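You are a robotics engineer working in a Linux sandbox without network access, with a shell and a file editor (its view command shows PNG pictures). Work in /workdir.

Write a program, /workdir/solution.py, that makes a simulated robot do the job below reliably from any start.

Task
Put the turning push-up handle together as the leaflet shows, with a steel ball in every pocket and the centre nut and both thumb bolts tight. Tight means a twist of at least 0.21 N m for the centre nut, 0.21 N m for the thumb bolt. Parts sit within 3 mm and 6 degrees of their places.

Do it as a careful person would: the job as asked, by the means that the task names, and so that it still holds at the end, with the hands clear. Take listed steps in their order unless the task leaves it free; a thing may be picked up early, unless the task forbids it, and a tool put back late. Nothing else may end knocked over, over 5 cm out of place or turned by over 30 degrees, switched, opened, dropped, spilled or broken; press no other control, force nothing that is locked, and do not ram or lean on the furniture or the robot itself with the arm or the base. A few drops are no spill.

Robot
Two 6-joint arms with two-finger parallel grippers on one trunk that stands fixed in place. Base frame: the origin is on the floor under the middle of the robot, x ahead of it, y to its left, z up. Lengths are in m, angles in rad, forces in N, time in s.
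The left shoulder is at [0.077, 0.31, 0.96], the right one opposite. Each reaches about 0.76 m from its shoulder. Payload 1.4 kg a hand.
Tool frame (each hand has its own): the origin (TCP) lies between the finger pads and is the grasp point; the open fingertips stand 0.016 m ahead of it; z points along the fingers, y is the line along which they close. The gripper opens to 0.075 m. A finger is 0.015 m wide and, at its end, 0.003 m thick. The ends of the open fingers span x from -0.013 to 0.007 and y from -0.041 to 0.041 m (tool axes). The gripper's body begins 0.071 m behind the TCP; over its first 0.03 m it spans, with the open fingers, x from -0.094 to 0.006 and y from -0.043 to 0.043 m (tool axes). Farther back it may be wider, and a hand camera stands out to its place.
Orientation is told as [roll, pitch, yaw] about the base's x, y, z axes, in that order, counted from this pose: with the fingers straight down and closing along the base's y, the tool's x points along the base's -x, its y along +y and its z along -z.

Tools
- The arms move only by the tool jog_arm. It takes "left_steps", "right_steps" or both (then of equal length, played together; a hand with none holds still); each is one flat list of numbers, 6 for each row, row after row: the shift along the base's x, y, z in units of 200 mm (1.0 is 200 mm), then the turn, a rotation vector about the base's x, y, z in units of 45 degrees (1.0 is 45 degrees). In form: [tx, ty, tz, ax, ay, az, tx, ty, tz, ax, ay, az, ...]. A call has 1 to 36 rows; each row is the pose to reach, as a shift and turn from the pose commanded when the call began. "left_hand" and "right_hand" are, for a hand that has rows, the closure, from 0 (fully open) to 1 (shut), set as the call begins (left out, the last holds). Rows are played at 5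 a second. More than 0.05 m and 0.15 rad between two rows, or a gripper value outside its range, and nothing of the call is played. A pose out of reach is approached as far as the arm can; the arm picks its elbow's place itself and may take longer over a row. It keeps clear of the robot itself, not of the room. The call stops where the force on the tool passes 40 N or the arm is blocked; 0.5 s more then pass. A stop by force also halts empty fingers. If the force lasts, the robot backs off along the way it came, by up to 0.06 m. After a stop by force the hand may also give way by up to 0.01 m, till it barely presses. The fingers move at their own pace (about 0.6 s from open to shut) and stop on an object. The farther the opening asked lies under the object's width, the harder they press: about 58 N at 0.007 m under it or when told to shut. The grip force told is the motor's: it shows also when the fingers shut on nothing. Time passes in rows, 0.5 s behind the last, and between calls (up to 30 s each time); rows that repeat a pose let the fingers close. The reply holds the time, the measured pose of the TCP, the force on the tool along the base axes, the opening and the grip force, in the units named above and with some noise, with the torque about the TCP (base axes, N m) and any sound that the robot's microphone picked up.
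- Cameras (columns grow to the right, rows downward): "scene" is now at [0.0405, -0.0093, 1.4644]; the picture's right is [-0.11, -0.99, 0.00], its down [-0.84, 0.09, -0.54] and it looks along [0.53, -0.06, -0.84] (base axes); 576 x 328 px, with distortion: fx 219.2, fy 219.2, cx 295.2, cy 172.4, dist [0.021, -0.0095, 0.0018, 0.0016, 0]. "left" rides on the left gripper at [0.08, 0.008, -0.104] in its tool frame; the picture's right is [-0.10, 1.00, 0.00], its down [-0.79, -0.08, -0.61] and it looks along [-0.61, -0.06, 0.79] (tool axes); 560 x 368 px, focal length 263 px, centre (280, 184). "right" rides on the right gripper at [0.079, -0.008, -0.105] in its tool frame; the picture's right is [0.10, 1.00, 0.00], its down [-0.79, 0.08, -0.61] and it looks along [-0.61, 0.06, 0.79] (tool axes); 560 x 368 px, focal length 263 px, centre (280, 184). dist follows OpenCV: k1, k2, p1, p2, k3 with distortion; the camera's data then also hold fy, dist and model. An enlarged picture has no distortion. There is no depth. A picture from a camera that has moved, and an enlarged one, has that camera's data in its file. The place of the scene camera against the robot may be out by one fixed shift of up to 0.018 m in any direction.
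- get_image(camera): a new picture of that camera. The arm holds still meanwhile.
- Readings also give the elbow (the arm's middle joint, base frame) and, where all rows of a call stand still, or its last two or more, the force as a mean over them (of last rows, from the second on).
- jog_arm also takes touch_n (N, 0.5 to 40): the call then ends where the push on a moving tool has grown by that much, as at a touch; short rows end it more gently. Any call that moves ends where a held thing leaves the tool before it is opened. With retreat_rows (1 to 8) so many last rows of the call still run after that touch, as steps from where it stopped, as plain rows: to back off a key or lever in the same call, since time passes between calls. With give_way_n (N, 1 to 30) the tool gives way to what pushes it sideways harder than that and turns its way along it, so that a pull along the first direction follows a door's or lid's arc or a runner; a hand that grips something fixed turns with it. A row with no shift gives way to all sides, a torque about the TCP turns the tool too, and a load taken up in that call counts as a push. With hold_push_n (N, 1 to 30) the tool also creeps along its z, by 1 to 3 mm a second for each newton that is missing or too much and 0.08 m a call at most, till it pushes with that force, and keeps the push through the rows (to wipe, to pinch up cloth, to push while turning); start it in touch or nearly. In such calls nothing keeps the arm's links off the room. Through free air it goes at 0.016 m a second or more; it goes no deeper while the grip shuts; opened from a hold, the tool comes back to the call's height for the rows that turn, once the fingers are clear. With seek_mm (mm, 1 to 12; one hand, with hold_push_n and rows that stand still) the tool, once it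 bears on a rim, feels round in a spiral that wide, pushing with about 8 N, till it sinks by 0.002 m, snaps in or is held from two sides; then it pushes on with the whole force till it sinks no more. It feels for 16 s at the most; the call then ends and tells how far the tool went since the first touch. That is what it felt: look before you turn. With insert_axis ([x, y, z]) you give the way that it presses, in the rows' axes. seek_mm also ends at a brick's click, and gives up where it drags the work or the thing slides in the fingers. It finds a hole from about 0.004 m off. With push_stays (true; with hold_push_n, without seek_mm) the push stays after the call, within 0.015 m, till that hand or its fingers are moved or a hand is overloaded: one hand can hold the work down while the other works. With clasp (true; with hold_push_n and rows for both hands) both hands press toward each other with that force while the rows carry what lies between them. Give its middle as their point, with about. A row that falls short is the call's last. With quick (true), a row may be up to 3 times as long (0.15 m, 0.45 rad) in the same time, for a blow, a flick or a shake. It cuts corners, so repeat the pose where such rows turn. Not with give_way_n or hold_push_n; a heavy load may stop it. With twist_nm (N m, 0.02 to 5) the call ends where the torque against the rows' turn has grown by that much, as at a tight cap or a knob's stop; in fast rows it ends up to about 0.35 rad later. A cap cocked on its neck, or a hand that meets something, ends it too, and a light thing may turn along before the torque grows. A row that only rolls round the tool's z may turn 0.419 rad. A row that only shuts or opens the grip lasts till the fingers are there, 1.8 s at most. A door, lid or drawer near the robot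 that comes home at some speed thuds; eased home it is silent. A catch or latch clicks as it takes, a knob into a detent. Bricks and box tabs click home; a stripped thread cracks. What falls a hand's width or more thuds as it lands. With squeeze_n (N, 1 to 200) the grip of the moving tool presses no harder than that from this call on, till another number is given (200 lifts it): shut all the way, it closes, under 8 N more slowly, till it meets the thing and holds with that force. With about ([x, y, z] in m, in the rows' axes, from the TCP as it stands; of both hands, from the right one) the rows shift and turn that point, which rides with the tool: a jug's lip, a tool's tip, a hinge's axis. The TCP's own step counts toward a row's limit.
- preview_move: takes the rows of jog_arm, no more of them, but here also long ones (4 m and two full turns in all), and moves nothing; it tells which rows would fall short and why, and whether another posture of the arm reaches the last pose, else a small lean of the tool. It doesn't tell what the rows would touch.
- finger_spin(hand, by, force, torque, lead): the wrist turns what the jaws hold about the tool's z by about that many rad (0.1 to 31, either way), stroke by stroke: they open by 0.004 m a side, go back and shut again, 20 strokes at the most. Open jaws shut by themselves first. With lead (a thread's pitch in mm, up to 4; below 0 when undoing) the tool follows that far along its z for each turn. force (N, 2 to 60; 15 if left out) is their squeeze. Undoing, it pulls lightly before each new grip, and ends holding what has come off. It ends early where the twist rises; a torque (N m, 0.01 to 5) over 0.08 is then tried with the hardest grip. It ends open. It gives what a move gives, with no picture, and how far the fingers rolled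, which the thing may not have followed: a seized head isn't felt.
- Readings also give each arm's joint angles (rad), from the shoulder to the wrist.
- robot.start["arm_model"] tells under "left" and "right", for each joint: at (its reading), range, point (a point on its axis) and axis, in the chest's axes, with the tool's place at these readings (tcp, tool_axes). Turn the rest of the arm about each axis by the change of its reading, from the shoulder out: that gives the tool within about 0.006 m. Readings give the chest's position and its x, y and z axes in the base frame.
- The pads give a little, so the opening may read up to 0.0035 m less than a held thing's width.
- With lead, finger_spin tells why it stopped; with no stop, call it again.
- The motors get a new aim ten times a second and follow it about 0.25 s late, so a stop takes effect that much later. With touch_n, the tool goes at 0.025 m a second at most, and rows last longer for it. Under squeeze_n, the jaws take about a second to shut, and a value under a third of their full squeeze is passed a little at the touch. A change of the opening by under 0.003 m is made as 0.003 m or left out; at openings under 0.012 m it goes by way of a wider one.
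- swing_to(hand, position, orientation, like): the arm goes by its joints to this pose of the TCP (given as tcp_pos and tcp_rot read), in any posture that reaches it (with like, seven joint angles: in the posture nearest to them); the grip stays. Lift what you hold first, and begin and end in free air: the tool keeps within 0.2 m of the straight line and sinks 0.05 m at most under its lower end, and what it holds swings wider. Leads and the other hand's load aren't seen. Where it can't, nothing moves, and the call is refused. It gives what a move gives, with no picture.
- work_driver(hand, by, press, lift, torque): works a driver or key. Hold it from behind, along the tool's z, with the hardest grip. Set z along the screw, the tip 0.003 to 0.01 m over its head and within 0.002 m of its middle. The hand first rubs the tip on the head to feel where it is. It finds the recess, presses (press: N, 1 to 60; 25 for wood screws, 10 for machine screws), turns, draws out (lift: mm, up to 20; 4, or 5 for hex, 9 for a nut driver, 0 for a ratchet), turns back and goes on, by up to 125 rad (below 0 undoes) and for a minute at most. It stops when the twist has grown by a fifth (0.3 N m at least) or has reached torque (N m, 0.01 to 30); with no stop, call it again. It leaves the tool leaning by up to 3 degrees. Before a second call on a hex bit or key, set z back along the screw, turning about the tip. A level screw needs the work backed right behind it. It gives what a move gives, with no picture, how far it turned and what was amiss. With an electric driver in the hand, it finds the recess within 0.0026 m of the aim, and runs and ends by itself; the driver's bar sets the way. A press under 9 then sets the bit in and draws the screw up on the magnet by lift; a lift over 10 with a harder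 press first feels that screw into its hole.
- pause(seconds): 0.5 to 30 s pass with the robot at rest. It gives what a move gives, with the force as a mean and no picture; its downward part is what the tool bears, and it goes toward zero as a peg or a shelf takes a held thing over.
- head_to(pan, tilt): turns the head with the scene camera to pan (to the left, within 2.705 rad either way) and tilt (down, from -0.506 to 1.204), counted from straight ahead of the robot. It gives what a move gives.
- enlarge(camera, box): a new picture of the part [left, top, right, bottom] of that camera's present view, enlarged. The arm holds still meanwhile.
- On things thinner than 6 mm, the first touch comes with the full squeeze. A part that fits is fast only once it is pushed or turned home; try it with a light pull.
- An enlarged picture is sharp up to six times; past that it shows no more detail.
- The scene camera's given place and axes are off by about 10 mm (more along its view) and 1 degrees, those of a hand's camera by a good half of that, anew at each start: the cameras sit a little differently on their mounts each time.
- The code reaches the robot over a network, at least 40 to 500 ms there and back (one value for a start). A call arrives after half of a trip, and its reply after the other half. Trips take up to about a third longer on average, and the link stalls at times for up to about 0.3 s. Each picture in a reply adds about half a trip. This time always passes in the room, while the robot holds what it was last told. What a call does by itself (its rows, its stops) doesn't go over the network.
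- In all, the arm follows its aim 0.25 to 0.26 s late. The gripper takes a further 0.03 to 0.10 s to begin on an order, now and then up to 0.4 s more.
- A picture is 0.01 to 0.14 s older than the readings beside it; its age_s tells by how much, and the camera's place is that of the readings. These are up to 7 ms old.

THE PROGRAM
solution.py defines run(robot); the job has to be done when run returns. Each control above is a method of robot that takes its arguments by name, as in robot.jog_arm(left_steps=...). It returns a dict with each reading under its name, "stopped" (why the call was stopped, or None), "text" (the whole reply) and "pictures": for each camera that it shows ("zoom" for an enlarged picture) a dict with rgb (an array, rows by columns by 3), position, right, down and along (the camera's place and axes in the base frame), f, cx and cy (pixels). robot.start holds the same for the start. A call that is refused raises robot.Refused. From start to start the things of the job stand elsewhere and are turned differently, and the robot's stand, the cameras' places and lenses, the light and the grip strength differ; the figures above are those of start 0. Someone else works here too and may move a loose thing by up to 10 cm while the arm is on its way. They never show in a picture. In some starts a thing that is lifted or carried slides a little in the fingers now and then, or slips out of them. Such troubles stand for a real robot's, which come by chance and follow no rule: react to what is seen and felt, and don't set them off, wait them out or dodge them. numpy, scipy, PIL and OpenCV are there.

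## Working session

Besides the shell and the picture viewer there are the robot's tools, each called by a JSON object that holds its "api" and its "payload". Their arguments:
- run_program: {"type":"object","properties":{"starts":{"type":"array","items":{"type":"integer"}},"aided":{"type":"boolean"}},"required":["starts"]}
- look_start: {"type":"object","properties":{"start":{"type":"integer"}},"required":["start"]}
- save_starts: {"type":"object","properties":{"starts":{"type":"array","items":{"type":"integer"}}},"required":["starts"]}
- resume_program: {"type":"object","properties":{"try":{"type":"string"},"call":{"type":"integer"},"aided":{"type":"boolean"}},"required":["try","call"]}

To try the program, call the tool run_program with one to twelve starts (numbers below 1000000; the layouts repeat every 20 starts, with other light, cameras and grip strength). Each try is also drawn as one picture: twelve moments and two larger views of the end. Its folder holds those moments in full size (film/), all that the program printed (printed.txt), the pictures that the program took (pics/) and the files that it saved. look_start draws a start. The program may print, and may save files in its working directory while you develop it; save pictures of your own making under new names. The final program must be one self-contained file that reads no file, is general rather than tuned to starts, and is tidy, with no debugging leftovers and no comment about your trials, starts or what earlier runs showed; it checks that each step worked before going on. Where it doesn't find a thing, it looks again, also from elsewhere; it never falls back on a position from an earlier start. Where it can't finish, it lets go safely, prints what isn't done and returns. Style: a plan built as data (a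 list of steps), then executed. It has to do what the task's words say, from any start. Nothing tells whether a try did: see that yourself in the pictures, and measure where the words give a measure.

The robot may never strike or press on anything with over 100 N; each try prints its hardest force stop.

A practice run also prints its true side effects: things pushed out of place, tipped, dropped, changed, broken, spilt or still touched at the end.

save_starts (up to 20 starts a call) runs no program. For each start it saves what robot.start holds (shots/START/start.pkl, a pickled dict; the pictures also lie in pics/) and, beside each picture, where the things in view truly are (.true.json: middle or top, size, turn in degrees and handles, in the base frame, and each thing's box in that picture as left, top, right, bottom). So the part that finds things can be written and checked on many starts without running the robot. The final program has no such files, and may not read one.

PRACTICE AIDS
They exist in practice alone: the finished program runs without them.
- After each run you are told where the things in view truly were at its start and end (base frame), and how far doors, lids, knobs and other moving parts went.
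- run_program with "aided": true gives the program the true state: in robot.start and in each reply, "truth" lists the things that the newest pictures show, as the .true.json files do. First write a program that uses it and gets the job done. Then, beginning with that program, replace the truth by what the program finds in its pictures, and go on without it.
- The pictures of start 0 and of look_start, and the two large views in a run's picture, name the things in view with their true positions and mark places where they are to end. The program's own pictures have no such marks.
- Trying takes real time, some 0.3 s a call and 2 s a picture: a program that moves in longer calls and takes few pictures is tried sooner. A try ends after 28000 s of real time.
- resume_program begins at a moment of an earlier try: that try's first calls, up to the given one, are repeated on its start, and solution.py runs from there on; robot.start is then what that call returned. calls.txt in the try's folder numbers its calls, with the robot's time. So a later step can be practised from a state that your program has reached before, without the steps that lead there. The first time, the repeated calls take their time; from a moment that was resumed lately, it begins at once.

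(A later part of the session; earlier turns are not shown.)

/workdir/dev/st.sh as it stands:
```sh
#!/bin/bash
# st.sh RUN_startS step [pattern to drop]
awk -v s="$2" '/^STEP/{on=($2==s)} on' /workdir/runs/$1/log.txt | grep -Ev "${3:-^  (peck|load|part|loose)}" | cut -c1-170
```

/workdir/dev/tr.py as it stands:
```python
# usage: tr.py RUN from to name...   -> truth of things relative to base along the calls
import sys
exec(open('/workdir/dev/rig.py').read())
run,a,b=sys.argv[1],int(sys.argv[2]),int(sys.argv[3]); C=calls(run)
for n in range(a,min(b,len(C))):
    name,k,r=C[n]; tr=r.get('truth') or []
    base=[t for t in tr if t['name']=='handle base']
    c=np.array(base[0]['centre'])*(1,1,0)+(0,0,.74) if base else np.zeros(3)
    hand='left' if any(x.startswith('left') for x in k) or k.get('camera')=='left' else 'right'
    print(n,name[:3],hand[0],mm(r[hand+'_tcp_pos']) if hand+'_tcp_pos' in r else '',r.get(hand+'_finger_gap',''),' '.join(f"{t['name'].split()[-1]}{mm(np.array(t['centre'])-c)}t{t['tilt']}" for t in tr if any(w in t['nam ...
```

View /workdir/pics/m.png

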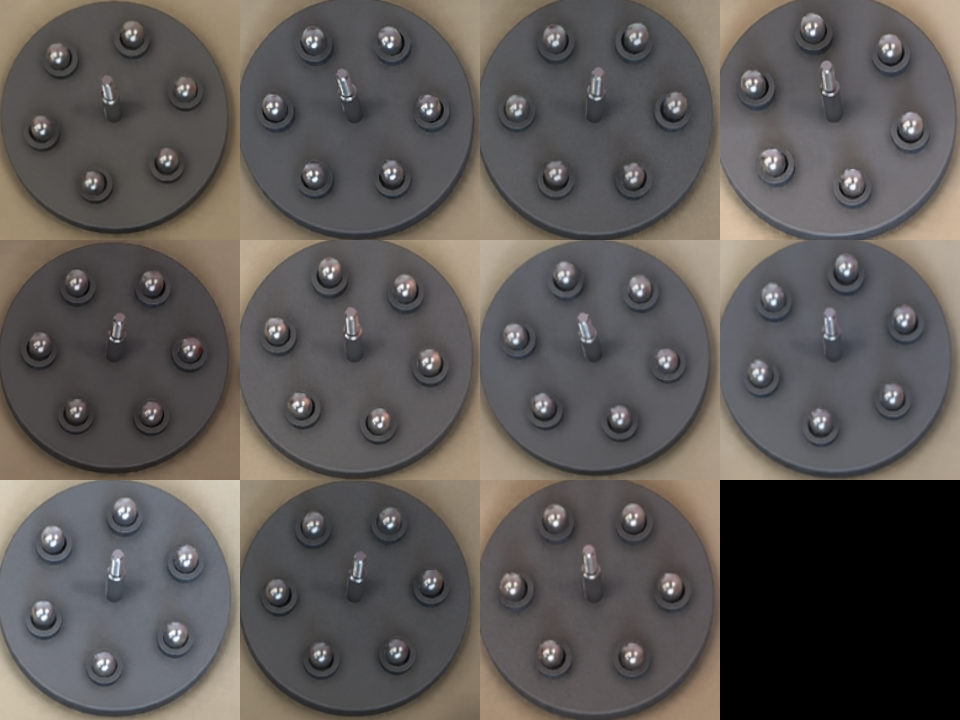

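```bash
cd /workdir; dev/st.sh 048_start10 16 '^  (peck|load)' | head -24; python dev/tr.py 048_start10 665 760 bar upright | awk 'NR%5==0' | cut -c1-150; dev/st.sh 048_start16 16 '^  (load)' | tail -n +6 | cut -c1-80 | head -24
```

```text
STEP 16 put the bar on the uprights @call 642 t=1206
 take bar [ 0.651 -0.259  0.756] right cost 7.4 [45, 48] [32.5 52.5] -20
  loose bar 0.86 320 [  -2.4   -0.9    1.3  -65.8 -363.2   48.8]
  loose bar 0.83 390 [  0.4  -0.1   0.2   1.9 -14.1   3.6]
 take bar [ 0.424 -0.282  0.756] right cost 0.51 [20, 20] [32.5 46.5] 0
  loose bar 0.58 277 [  8.9 -10.1  -0.5 234.5  40.3  16.8]
  loose bar 0.69 273 [  0.3   0.8  -0.7 205.9  38.5  14.5]
  part disc 0.92 157 [ 2.4  0.5  0.2 -0.3 -1.7 -7.8]
  LOOK bar at [-5.8 -2.7 31.6] err fwd/side/up [-0.1  0.8 -0.7] sight 47 tilt 2.5
  pair 0.81 177 [ 0.5 -2.1  1.4 -0.6 -0.8  6.4]
  bar [-0.5  0.1  3.5] 0.0
  pair 0.82 173 [ 0.3 -0.1  0.6 -0.5 -1.   0.3]
  bar [-2.6 -0.3  3. ] 0.1
  pair 0.83 169 [ 0.  -0.2  0.2 -0.3 -1.   0.6]
  bar [-3.6  0.2  2.8] 0.0
  pair 0.79 167 [ 0.2 -0.   0.  -0.1 -1.  -0.7]
  bar [-2.6  0.5  3.5] 0.1
  pair 0.82 168 [ 0.1  0.2 -0.1 -0.2 -1.   1.5]
  bar [-2.6 -1.7  3.1] 0.0
put the bar on the uprights: the bar doesn't go onto the uprights
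  survey base [ 0.469 -0.022  0.752] weak {'block': 0.33, 'rest': 0.31} missing [] built 12
 take bar [ 0.433 -0.29   0.756] right cost 0.74 [6, 20] [32.5 46.5] 0
  loose bar 0.8 205 [-2.7 -1.6 -1.   4.9 -1.3 38.8]
  loose bar 0.75 284 [ 0.4  0.  -0.8  0.5 -2.4  1.4]
669 enl r   upright[12. 54. 75.]t0 upright[-14. -54.  75.]t0
674 jog r [ 436.  -292.9  764.9] 0.0461 upright[12. 54. 75.]t0 upright[-14. -54.  75.]t0
679 enl r   upright[12. 54. 75.]t0 upright[-14. -54.  75.]t0
684 enl r   bar[-37.   5. 136.]t2 upright[12. 54. 75.]t0 upright[-14. -54.  75.]t0
689 jog r [476.7 -14.3 874.5] 0.0317 bar[  0.  -1. 125.]t2 upright[12. 54. 75.]t0 upright[-14. -54.  75.]t0
694 jog r [471.2 -16.5 872.3] 0.0324 bar[ -4.  -5. 122.]t1 upright[12. 54. 75.]t0 upright[-14. -54.  75.]t0
699 jog r [475.9 -15.  866.3] 0.0324 bar[  0.  -2. 116.]t2 upright[12. 54. 75.]t0 upright[-14. -54.  75.]t0
704 jog r [474.4 -16.6 865.2] 0.0324 bar[ -1.  -5. 115.]t1 upright[12. 54. 75.]t0 upright[-14. -54.  75.]t0
709 jog r [475.2 -13.7 863.6] 0.0324 bar[  0.  -3. 114.]t1 upright[12. 54. 75.]t0 upright[-14. -54.  75.]t0
714 jog r [473.8 -16.1 867. ] 0.0324 bar[ -2.  -5. 117.]t1 upright[12. 54. 75.]t0 upright[-14. -54.  75.]t0
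719 jog r [475.5 -14.3 863.4] 0.0324 bar[  1.  -3. 114.]t1 upright[12. 54. 75.]t0 upright[-14. -54.  75.]t0
724 jog r [473.5 -16.5 867.4] 0.0324 bar[ -2.  -5. 117.]t1 upright[12. 54. 75.]t0 upright[-14. -54.  75.]t0
729 jog r [475.6 -16.7 863.3] 0.0324 bar[  0.  -4. 114.]t1 upright[12. 54. 75.]t0 upright[-14. -54.  75.]t0
734 jog r [474.2 -17.1 865.6] 0.0324 bar[ -1.  -6. 115.]t1 upright[12. 54. 75.]t0 upright[-14. -54.  75.]t0
739 jog r [474.9 -13.7 863. ] 0.0324 bar[  0.  -3. 114.]t1 upright[12. 54. 75.]t0 upright[-13. -54.  75.]t0
744 jog r [475.9 -15.  870. ] 0.0324 bar[  0.  -3. 120.]t0 upright[12. 54. 75.]t0 upright[-13. -54.  75.]t0
749 enl r   bar[  1.  -3. 114.]t1 upright[12. 54. 75.]t0 upright[-14. -54.  75.]t0
754 jog r [440.6  -7.9 886.3] 0.032 bar[-35.   4. 137.]t2 upright[12. 54. 75.]t0 upright[-13. -54.  75.]t0
759 jog r [476.8 -13.7 879.3] 0.032 bar[  1.  -2. 129.]t1 upright[12. 54. 75.]t0 upright[-13. -54.  75.]t0
  loose bar 0.67 188 [-5.4 -1.3 -0.8 95.5  1.1 -1. ]
  loose bar 0.7 208 [  0.2   0.   -0.5 147.6   2.2   3.8]
  part disc 0.96 163 [-0.3  3.4  0.3  3.3  0.6  1.7]
  LOOK bar at [-0.1 -5.  30.5] err fwd/side/up [-1.   0.2  0.2] sight 45 tilt 0.
  pair 0.64 236 [-0.3 -1.  -0.5  1.1  0.4  7.3]
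  peck a [-0.7  0.7  0.2]
  peck a [ 0.7 -0.2 -1.7]
  peck a [ 0.3  0.2 -2.8]
  peck a [1.  0.2 2.1]
  peck b [-0.2 -1.  -2.5]
  bar [-2.3 -2.7 -0. ] 0.6
  part bar 0.95 237 [-0.2 -2.5  0.7  3.1  0.6 -7.3]
  TRUTH base[0,0,27] bush[1,0,25] disc[0,0,41] bar[-2,-1,108] upright[2,-55,75] 
```

```bash
cd /workdir; wc -l src/*; ls dev | head -80; cat src/e_arm.py
```

```text
   168 src/a_geometry.py
   137 src/b_shapes.py
   189 src/c_parts.py
   167 src/d_fit.py
   174 src/e_arm.py
   109 src/f_room.py
   125 src/g_calibrate.py
   201 src/h_grasp.py
    64 src/i_feel.py
   272 src/j_survey.py
   302 src/k_bench.py
   406 src/l_steps.py
    56 src/m_plan.py
  2370 total
__pycache__
aimat.py
base.pkl
base0.py
cal.pkl
ed.py
fing.pkl
kin0.py
lib.py
maps.pkl
mk.sh
mont.py
obs.pkl
off.py
pairs.pkl
poses.pkl
rig.py
show.py
st.sh
sum.py
survey.pkl
t0.py
t1.py
t10.py
t11.py
t12.py
t13.py
t14.py
t15.py
t16.py
t17.py
t18.py
t19.py
t2.py
t20.py
t21.py
t22.py
t23.py
t24.py
t25.py
t26.py
t27.py
t3.py
t30.py
t31.py
t32.py
t33.py
t34.py
t35.py
t36.py
t37.py
t38.py
t4.py
t5.py
t6.py
t7.py
t8.py
t9.py
tr.py
vis0.py
# ---------------------------------------------------------------- one arm

ROW_SHIFT, ROW_TURN = 0.2, np.pi / 4
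CAMERA = np.array([0.0792, 0.0077, -0.1048])    # the left hand's, in its tool frame
SETTLE = 4      # rows that stand still, for the soft joints to catch up
JOINT_STIFFNESS = np.array([80.0, 80.0, 80.0, 10.0, 10.0, 10.0])
ERROR_SPREADS = np.r_[np.array([0.5, 0.7, 0.7, 1.8, 2.0, 2.0]) * DEG, [0.006] * 3, 0.5 * DEG, 0.7 * DEG, 0.01 * DEG,
                      [0.007] * 3, [0.5 * DEG] * 3]


def spaced(A, B, step=0.03, turn=0.12):
    """Poses along the straight way from A to B, without A."""
    x = offset(A, B)
    count = int(max(1, np.ceil(norm(x[:3]) / step), np.ceil(norm(x[3:]) / turn)))
    return [moved(A, x * (k + 1) / count) for k in range(count)]


class Arm:
    """Moves one hand and takes its pictures, all in true poses, with the arm's errors allowed for."""

    def __init__(self, robot, hand):
        self.robot, self.hand = robot, hand
        self.load, self.grip, self.way, self.origin = None, None, None, None
        first, self.bias = View(robot.start["pictures"][hand]), np.zeros(3)
        self.note(robot.start)
        self.bias = first.told[:3, 3] - apply(self.read, CAMERA * (1, SIDE[hand], 1))   # of the TCP's reading
        self.note(robot.start)
        self.aim = self.read
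        self.told_mount, self.f, self.frame = inv(self.read) @ first.told, first.f, first.size
        self.assume(np.zeros(18))

    def note(self, reply):
        R = Rotation.from_euler("xyz", reply[f"{self.hand}_tcp_rot"]).as_matrix()
        self.read = pose(R @ DOWN, self.bias + reply[f"{self.hand}_tcp_pos"])
        self.gap = reply[f"{self.hand}_finger_gap"]
        self.force = np.array(reply[f"{self.hand}_ft_force"])
        self.torque = np.array(reply[f"{self.hand}_ft_torque"])

    def assume(self, errors):
        """Takes these errors as true: joint zeros, then shift and turn of the shoulder and of the camera."""
        self.errors = errors
        self.stand = shifted(turned(np.eye(4), errors[9:12], shoulder(self.hand)), errors[6:9])
        self.mount = moved(self.told_mount, errors[12:])

    def nudge(self, shift):
        """Takes the arm to stand elsewhere by this much, till the errors are assumed again."""
        self.stand = shifted(self.stand, shift)

    def at(self, q):
        """The tool's true pose at the joint readings q."""
        return self.stand @ forward(self.hand, q + self.errors[:6])

    def joints(self, T, stretch=False):
        """The joint readings at which the tool truly has the pose (or poses) T."""
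        return inverse(self.hand, inv(self.stand) @ T, stretch) - self.errors[:6]

    def true(self, read):
        return self.at(inverse(self.hand, read, True))

    @property
    def tool(self):
        return self.true(self.read)

    @property
    def goal(self):
        return self.true(self.aim)

    @property
    def held(self):
        return self.tool @ self.grip

    def play(self, joints, **options):
        """Runs through rows of joint readings; tells whether a twist that was watched for ended them."""
        return self.play_poses([forward(self.hand, q) for q in joints], **options)

    def play_poses(self, poses, **options):
        poses = [T for A, B in zip([self.aim] + poses, poses) for T in spaced(A, B, 0.048, 0.145)]
        for first in range(0, len(poses), 36):
            rows = poses[first:first + 36]
            steps = [offset(self.aim, T) / np.repeat((ROW_SHIFT, ROW_TURN), 3) for T in rows]
            reply = self.robot.jog_arm(**{f"{self.hand}_steps": np.ravel(steps).round(6).tolist()}, **options)
            self.note(reply)
            short = "out of reach" in reply["text"]
            if short or reply["stopped"]: note("   !", reply["stopped"], brief(reply["text"]))  # DEV
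            if "is now the measured one" in reply["text"]:
                self.aim = self.read
            elif reply["stopped"] or short:
                way = [T for A, B in zip([self.aim] + rows, rows) for T in [A] + spaced(A, B, 0.0005, 0.005)]
                self.aim = min(way, key=lambda T: norm(offset(T, self.read) * (1, 1, 1, 0.1, 0.1, 0.1)))
            else:
                self.aim = rows[-1]
            if reply["stopped"] and "twist_nm" in options:
                return True
            if reply["stopped"] or short and norm(offset(self.aim, poses[-1])[:3]) > 0.015:
                raise Trouble(f"the {self.hand} arm didn't get through a move ({reply['stopped'] or 'out of reach'})")
        return False

    def follow(self, poses, **options):
        return self.play(self.joints(np.array(poses), True), **options)

    def line(self, T, step=0.02, **options):
        return self.follow(spaced(self.goal, T, step) + [T] * SETTLE, **options)

    def sweep(self, waypoints, step=0.035):
        """Moves by the joints through the waypoints, easing in and out."""
        points, rows = [inverse(self.hand, self.aim, True)] + list(waypoints), []
            way = [forward(self.hand, q) for q in np.linspace(a, b, 13)]
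            pace = np.max([(norm(x[:3]) / step, norm(x[3:]) / 0.125) for x in map(offset, way, way[1:])])
            count = max(1, int(np.ceil(12 * pace)))
            shares = np.cumsum(np.r_[0.4, np.ones(count), 0.4])
            rows += [a + (b - a) * share / shares[-1] for share in shares]
        return self.play(rows + rows[-1:] * SETTLE)

    def open_to(self, gap, rows=1, **options):
        self.play_poses([self.aim] * rows, **{f"{self.hand}_hand": float(np.clip(1 - gap / FULL_GAP, 0, 1))}, **options)

    def glide(self, T, step=0.0012, **options):
        """Moves slowly by what the tool lacks of the pose T, which takes up the lag of the joints."""
        poses = spaced(self.goal, moved(self.goal, offset(self.tool, T)), step, 0.03)
        return self.follow(poses + poses[-1:], **options)

    def come_to(self, T, back=EZ, stops=(0.008, 0.003, 0.0), tolerance=0.001):
        """Comes to a pose from behind it without ever backing up, which the joints' friction would spoil."""
        for distance in stops:
            if (self.tool - T)[:3, 3] @ back > distance + 0.001:
                self.glide(shifted(T, distance * back))
        for _ in range(3):
            miss = (self.tool - T)[:3, 3]
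            along = miss @ back
            if along < tolerance and norm(miss - along * back) < tolerance:
                break
            self.glide(shifted(T, min(along, 0) * back))

    def lag(self):
        """How far the joints trail what they were told."""
        return inverse(self.hand, self.aim, True) - inverse(self.hand, self.read, True)

    def bearing(self, T, force, point, twist=0.0):
        """Joint aims with which the tool, held up at the pose T, presses with a force at a point."""
        q = self.joints(T, True)
        rates = np.array([offset(self.at(q), self.at(q + 1e-5 * e)) for e in np.eye(6)]) / 1e-5
        return q + rates @ np.r_[force, np.cross(point - T[:3, 3], force) + twist * EZ] / JOINT_STIFFNESS

    def press(self, T, force, point, rows=4):
        self.play([self.bearing(T, -force * EZ, point)] * rows)

    def relax(self):
        """Takes the push off, where the tool is."""
        self.play_poses(spaced(self.aim, shifted(self.read, 0.002 * EZ), 0.02) + [shifted(self.read, 0.002 * EZ)])

    def back_off(self, distance, back=EZ):
        """Draws the tool back by a distance, or as far as it can go."""
        poses = spaced(self.goal, shifted(self.goal, distance * back), 0.012)
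        reached = np.cumprod(slack(self.joints(np.array(poses))) > 0.01).sum()
        if reached:
            self.follow(poses[:reached] + [poses[reached - 1]] * SETTLE)

    def view(self, points, margin):
        """An enlarged picture that shows the points and a margin round them."""
        Q = apply(inv(self.tool @ self.mount), np.reshape(points, (-1, 3)))
        uv, border = self.f * Q[:, :2] / Q[:, 2:] + self.frame / 2, self.f * margin / Q[:, 2].mean()
        low, high = np.clip([uv.min(0) - border, uv.max(0) + border], 0, self.frame)
        size = self.frame * np.clip(((high - low) / self.frame).max(), 1 / 6, 1)
        corner = np.clip((low + high - size) / 2, 0, self.frame - size)
        reply = self.robot.enlarge(camera=self.hand, box=np.r_[corner, corner + size].round(2).tolist())
        view = View(reply["pictures"]["zoom"])
        view.read = view.told @ inv(self.told_mount)
        self.bias = self.bias + 0.08 * np.clip((view.read - self.read)[:3, 3], -0.0004, 0.0004)
        self.read = view.read
        view.camera, view.screens = self.tool @ self.mount, [(finger_shape(self.gap)[1], self.tool)]
        if self.load:
            view.screens.append((self.load.kind.shape, self.held))
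        return view
```

```bash
cd /workdir; cat src/h_grasp.py src/i_feel.py
```

```text
# ---------------------------------------------------------------- choosing grasps

SPARE = 0.014       # by how much the fingers open wider than the thing they take


@dataclass(eq=False)
class Grasps:
    tools: np.ndarray       # the tool's poses in the part's frame
    width: np.ndarray
    opening: np.ndarray
    skew: np.ndarray        # by how much the closing fingers turn the lying part about the vertical

    def __add__(self, other):
        return Grasps(*(np.concatenate(pair) for pair in zip(vars(self).values(), vars(other).values())))

    def taking(self, origin):
        """The tool's poses for a part that lies at `origin`."""
        tools, turns = origin @ self.tools, Rotation.from_rotvec(np.outer(self.skew, EZ)).as_matrix()
        return stack(turns @ tools[:, :3, :3], tools[:, :3, 3] + 0.012 * tools[:, :3, 2], 0.012 * EZ)


def pinch_point(depth):
    """The point between the pads that lies `depth` behind the fingertips."""
    return np.array([0.0005, 0, 0.016 - depth])


def pinches(kind, point, width, depth, yaws, pitches, leans=(0,), rolls=(0,), spare=SPARE, skew=0):
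    """Grasps with a point of the part `depth` behind the fingertips. The angles, in degrees, are those of
    tool_turn and a roll about the part's x."""
    turns = [rx(roll * DEG) @ tool_turn(*np.multiply(angles, DEG))
             for roll, *angles in itertools.product(rolls, yaws, pitches, leans)]
    tools, spheres = stack(np.array(turns), point, pinch_point(depth)), hand_spheres(width + 0.003)
    P = np.einsum("nij,kj->nki", tools[:, :3, :3], spheres[:, :3]) + tools[:, None, :3, 3]
    tools = tools[(distance_to(kind.solids, P) - spheres[:, 3]).min(1) > -0.0005]
    return Grasps(tools, *(np.full(len(tools), value) for value in (width, width + spare, skew * DEG)))


@functools.cache
def fitting_grasps(kind):
    """The grasps with which a part can be fitted into the handle."""
    round_about, pitches = range(0, 360, 15), range(-30, 41, 10)
    if kind is BALL:
        return pinches(kind, (0, 0, 0), 0.016, 0.0045, round_about, pitches, (-15, 0, 15))
    if kind is BUSH:
        return pinches(kind, (0, 0, 0.017), 0.02, 0.009, round_about, pitches)
    if kind is NUT:
        return pinches(kind, (0, 0, 0.011), 0.03, 0.006, range(0, 360, 60), pitches)
    if kind is UPRIGHT:
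        return pinches(kind, (0, 0, 0.042), 0.022, 0.011, round_about, pitches)
    if kind is DISC:
        return (pinches(kind, (SOCKET_X, 0, 0.019), 0.032, 0.007, round_about, pitches)
                + pinches(kind, (-SOCKET_X, 0, 0.019), 0.032, 0.007, round_about, pitches))
    if kind is BAR:
        return pinches(kind, (0, 0, 0), 0.0325, 0.008, (0, 180), pitches, rolls=range(0, 360, 10))
    return pinches(kind, (0, 0, 0.085), 0.029, 0.007, range(0, 360, 10), (-55, -60, -65, -70))


@functools.cache
def moving_grasps(kind):
    """The grasps with which a part can be moved on the table."""
    round_about, pitches = range(0, 360, 10), range(-60, 61, 5)
    if kind is BOLT:
        steep, flat = ([side * (90 + slant) for slant in pitches if (abs(slant) < 30) == upright for side in (1, -1)]
                       for upright in (True, False))
        sets = [pinches(kind, (0, 0, 0.085), 0.029, 0.006, round_about, steep + flat),
                pinches(kind, (0, 0, 0.0832), 0.0157, -0.005, round_about, (0,), (90, -90))]
        for depth, slants in ((0.004, steep), (0.001, flat)):
            sets.append(pinches(kind, (0, 0, 0.062), 0.006, depth, round_about, slants))
            sets += [pinches(kind, (0, 0, 0.048), 0.006, depth, round_about, slants, spare=0.026, skew=skew)
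                     for skew in (-55, -40, -20, 20, 40, 55)]
    elif kind is BAR:
        sets = [pinches(kind, (x, 0, 0), 0.0325, 0.005, (0, 180), pitches, rolls=round_about, spare=0.01)
                for x in (-0.025, 0, 0.025)]
        sets += [pinches(kind, (x, 0, 0), 0.0325, 0.007, (0, 180), pitches, rolls=round_about, spare=0.02, skew=skew)
                 for x in (-0.015, 0.015) for skew in (-20, 20)]
    else:
        point, width, depth, steps = {BALL: ((0, 0, 0), 0.016, 0.0045, 15), BUSH: ((0, 0, 0.017), 0.02, 0.007, 15),
                                      NUT: ((0, 0, 0.011), 0.03, 0.005, 30), UPRIGHT: ((0, 0, 0.042), 0.022, 0.008, 15),
                                      DISC: ((SOCKET_X, 0, 0.019), 0.032, 0.007, 15)}[kind]
        sets = [fitting_grasps(kind), pinches(kind, point, width, depth, range(0, 360, steps), pitches, spare=0.01)]
    return sum(sets[1:], sets[0])


def alike(kind, T):
    """The poses in which a part is as good as at T."""
    if kind is BAR:
        return np.array([T @ pose(R) for R in (np.eye(3), rz(np.pi), rx(np.pi), ry(np.pi))])
    return np.array([T @ pose(rz(2 * np.pi * k / 36)) for k in range(36)])


def retreat(tools):
    """The direction in which a hand comes to a grasp and leaves it."""
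    return unit(EZ - tools[..., :3, 2])


def strain(arm, tools):
    """A cost for postures near the arm's limits or far from upright; infinite beyond the limits."""
    q = arm.joints(tools)
    room = slack(q)
    slant = 0.5 * np.arccos(np.clip(-tools[..., 2, 2], -1, 1)) ** 2 + tools[..., 2, 1] ** 2
    return np.where(room > 0.06, 25 * np.maximum(0.3 - room, 0) ** 2 + 0.05 * q[..., 5] ** 2 + 3 * slant, np.inf)


def crowding(gaps, least=0.0):
    return np.where(gaps > least, np.maximum(1 - gaps / 0.006, 0) ** 2 + 0.3 * np.maximum(1 - gaps / 0.012, 0), np.inf)


@dataclass(eq=False)
class Way:
    """How an arm takes a thing from where it lies and brings it to a target."""
    cost: float
    arm: Arm
    thing: Thing
    tool: np.ndarray        # where the tool takes it
    grasp: np.ndarray       # the tool's pose in the thing's frame, once it is held
    width: float
    opening: float
    skew: float
    target: np.ndarray

    def fits(self, gap):
        """Whether fingers that have shut to this gap hold the thing."""
        return -min(0.005, 0.6 * self.width) < gap - self.width < 0.005 + 0.02 * abs(self.skew)


class Errand:
    """The ways to bring a thing to one of some target poses, coming from `rise` above; each target has its price."""

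    def __init__(self, room, thing, grasps, targets, rise, prices=0.0):
        self.room, self.thing, self.grasps = room, thing, grasps
        self.targets, self.rise, self.prices, self.known = targets, rise, prices, {}

    def placing(self, arm, k):
        """The least cost of putting the thing down with one of the grasps, and its target."""
        if (arm, k) not in self.known:
            tools = self.targets @ self.grasps.tools[k]
            cost = self.prices + np.maximum(strain(arm, tools), strain(arm, all_shifted(tools, self.rise * EZ)))
            chosen = np.flatnonzero(np.isfinite(cost))
            gaps = [self.room.clearance(arm, all_shifted(tools[chosen], up * EZ), self.grasps.width[k] + 0.008,
                                        [self.thing]) for up in (0, self.rise / 2)] if len(chosen) else [[]]
            cost[chosen] += crowding(np.min(gaps, 0), -0.002)
            self.known[arm, k] = cost.min(), self.targets[cost.argmin()]
        return self.known[arm, k]

    def picking(self, arm, tools):
        """What it costs to take the thing by each of the grasps, with the tool at these poses."""
        cost = np.maximum(strain(arm, tools), strain(arm, all_shifted(tools, 0.03 * retreat(tools))))
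        cost += 2.0 * (self.grasps.skew != 0) + abs(self.grasps.skew)
        cost[(tools[:, 2, 2] > -0.3) | (abs(tools[:, 2, 1]) > 0.6)] = np.inf
        for opening in np.unique(self.grasps.opening):
            chosen = np.flatnonzero(np.isfinite(cost) & (self.grasps.opening == opening))
            T, ignore = tools[chosen], [] if self.grasps.skew[chosen].any() else [self.thing]
            if len(T):
                cost[chosen] += crowding(np.min([
                    self.room.clearance(arm, all_shifted(T, back * retreat(T)), opening, ignore, floor=TABLE_Z - 0.001)
                    for back in (0, 0.012, 0.03)], 0))
        return cost

    def best(self, arms, origin=None):
        """The cheapest way, from where the thing lies or from another pose; None if there is none."""
        grasps, way = self.grasps, None
        tools = grasps.taking(self.thing.pose if origin is None else origin)
        for arm in arms:
            costs = self.picking(arm, tools)
            for k in np.argsort(costs)[:120]:
                if costs[k] >= (way.cost if way else np.inf):
                    break
                cost, target = self.placing(arm, k)
                if costs[k] + cost < (way.cost if way else np.inf):
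                    way = Way(costs[k] + cost, arm, self.thing, tools[k], grasps.tools[k], grasps.width[k],
                              grasps.opening[k], grasps.skew[k], target)
        return way


@dataclass(eq=False)
class Stance:
    """How an arm stands over a knob: it turns clockwise through the yaws, at one pitch."""
    cost: float
    arm: Arm
    pitch: float
    yaws: np.ndarray

    def tool(self, yaw, point, depth):
        return stack([tool_turn(yaw, self.pitch)], point, pinch_point(depth))[0]


def best_stance(room, arms, point, depth, gap, ignore, spans):
    """The cheapest stance over a point for a turn by one of the spans (degrees), or None."""
    best, yaws = None, np.arange(180, -180, -10) * DEG
    for arm, pitch in itertools.product(arms, np.array([0, 12, 20, 25, 30, 35, 40]) * DEG):
        tools = stack(np.array([tool_turn(yaw, pitch) for yaw in yaws]), point, pinch_point(depth))
        cost = np.maximum(strain(arm, tools), strain(arm, all_shifted(tools, 0.015 * EZ)))
        chosen = np.flatnonzero(np.isfinite(cost))
        if len(chosen):
            cost[chosen] += crowding(room.clearance(arm, tools[chosen], gap, ignore), -0.002)
        for span in spans:
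            steps = span // 10
            total = np.max([np.roll(cost, -k) for k in range(steps + 1)], 0) + 0.5 * (span < max(spans))
            if total.min() < (best.cost if best else np.inf):
                best = Stance(total.min(), arm, pitch, yaws[total.argmin()] - np.linspace(0, span * DEG, span // 7 + 1))
    return best
# ---------------------------------------------------------------- finding a hole by touch

PECK_DEPTH = 0.006
PECK_GRID = np.stack(np.meshgrid(*[np.arange(-48, 49) * 1e-4] * 2, indexing="ij"), -1)


class Feeler:
    """Brings a held part into a close fit. At the tool pose `level` it just touches at `point`."""

    def __init__(self, arm, level, point):
        self.arm, self.level, self.point = arm, level, point
        if (arm.tool - level)[2, 3] < 0.016:
            arm.line(shifted(level, 0.018 * EZ), 0.005)
        arm.come_to(shifted(level, 0.003 * EZ), stops=(0.018, 0.008, 0.003, 0.0), tolerance=0.0007)
        self.lag, self.bias, self.rise, self.touching, self.misses = arm.lag(), np.zeros(3), 0.009, False, []
        give = apply(arm.at(arm.bearing(level, -EZ, point)) @ inv(level), point) - point
        self.stiffness, self.slant = -1 / give[2], give / -give[2] * (1, 1, 0)

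    def aim(self, shift, force=0.0, pivot=None):
        T = shifted(self.level, shift + self.bias)
        if pivot is not None:
            side = unit(np.cross(EZ, self.point - pivot))
            T = turned(shifted(T, -(shift @ side) * side), shift @ side / norm(self.point - pivot) * EZ, pivot)
        return self.arm.bearing(T, -force * EZ, self.point) + self.lag

    def landing(self):
        """Where the part came down, and how far it has sunk."""
        shift = apply(self.arm.tool @ inv(self.level), self.point) - self.point
        return shift + min(shift[2], 0) * self.slant

    def likeliest(self, spread):
        """Where the fit is likeliest to be, after the misses so far."""
        odds = (1 + (PECK_GRID ** 2).sum(-1) / spread ** 2) ** -2.5
        for age, miss in enumerate(self.misses[::-1]):
            odds *= 1 - 0.75 * 0.97 ** age * np.exp(-(((PECK_GRID - miss[:2]) ** 2).sum(-1) / 0.00055 ** 2) ** 2)
        return np.r_[PECK_GRID.reshape(-1, 2)[ndimage.gaussian_filter(odds, 4).argmax()], 0]

    def pecks(self, count, pivot=None, spread=0.0016):
        """Sets the part down lightly again and again, each time where it is likeliest to go in, and yields how far
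        it sank. With a pivot, the part is swung about that."""
        arm, self.misses = self.arm, []
        aside = 0.003 * unit(np.cross(EZ, shoulder(arm.hand) - self.point))
        for _ in range(count):
            wanted = self.likeliest(spread)
            if self.touching:
                start, top = arm.tool[2, 3], wanted + self.rise * EZ
                arm.play([self.aim(wanted, 0, pivot)] + [self.aim(top + aside)] * 2 + [self.aim(top, 0, pivot)])
                self.rise = np.clip(self.rise + 0.5 * (0.0028 - arm.tool[2, 3] + start), 0.003, 0.018)
            arm.play([self.aim(wanted + height * EZ, 0, pivot) for height in (0.003, 0.0015, 0)]
                     + [self.aim(wanted, share * PECK_DEPTH * self.stiffness, pivot) for share in (0.3, 0.6, 1, 1)])
            self.touching, landed = True, self.landing()
            self.bias[:2] = np.clip(self.bias + 0.4 * (wanted - landed), -0.004, 0.004)[:2]
            self.misses.append(landed)
            yield -landed[2]

    def push_on(self, depth):
        """Lets the part sink farther by so much, if it will."""
        self.arm.follow(spaced(self.arm.goal, shifted(self.arm.goal, -depth * EZ), 0.0015))

    def expect(self, level, point):
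        """Takes another pose for the touch."""
        before = self.landing()
        self.level, self.point = level, point
        self.misses = [miss + self.landing() - before for miss in self.misses]
```

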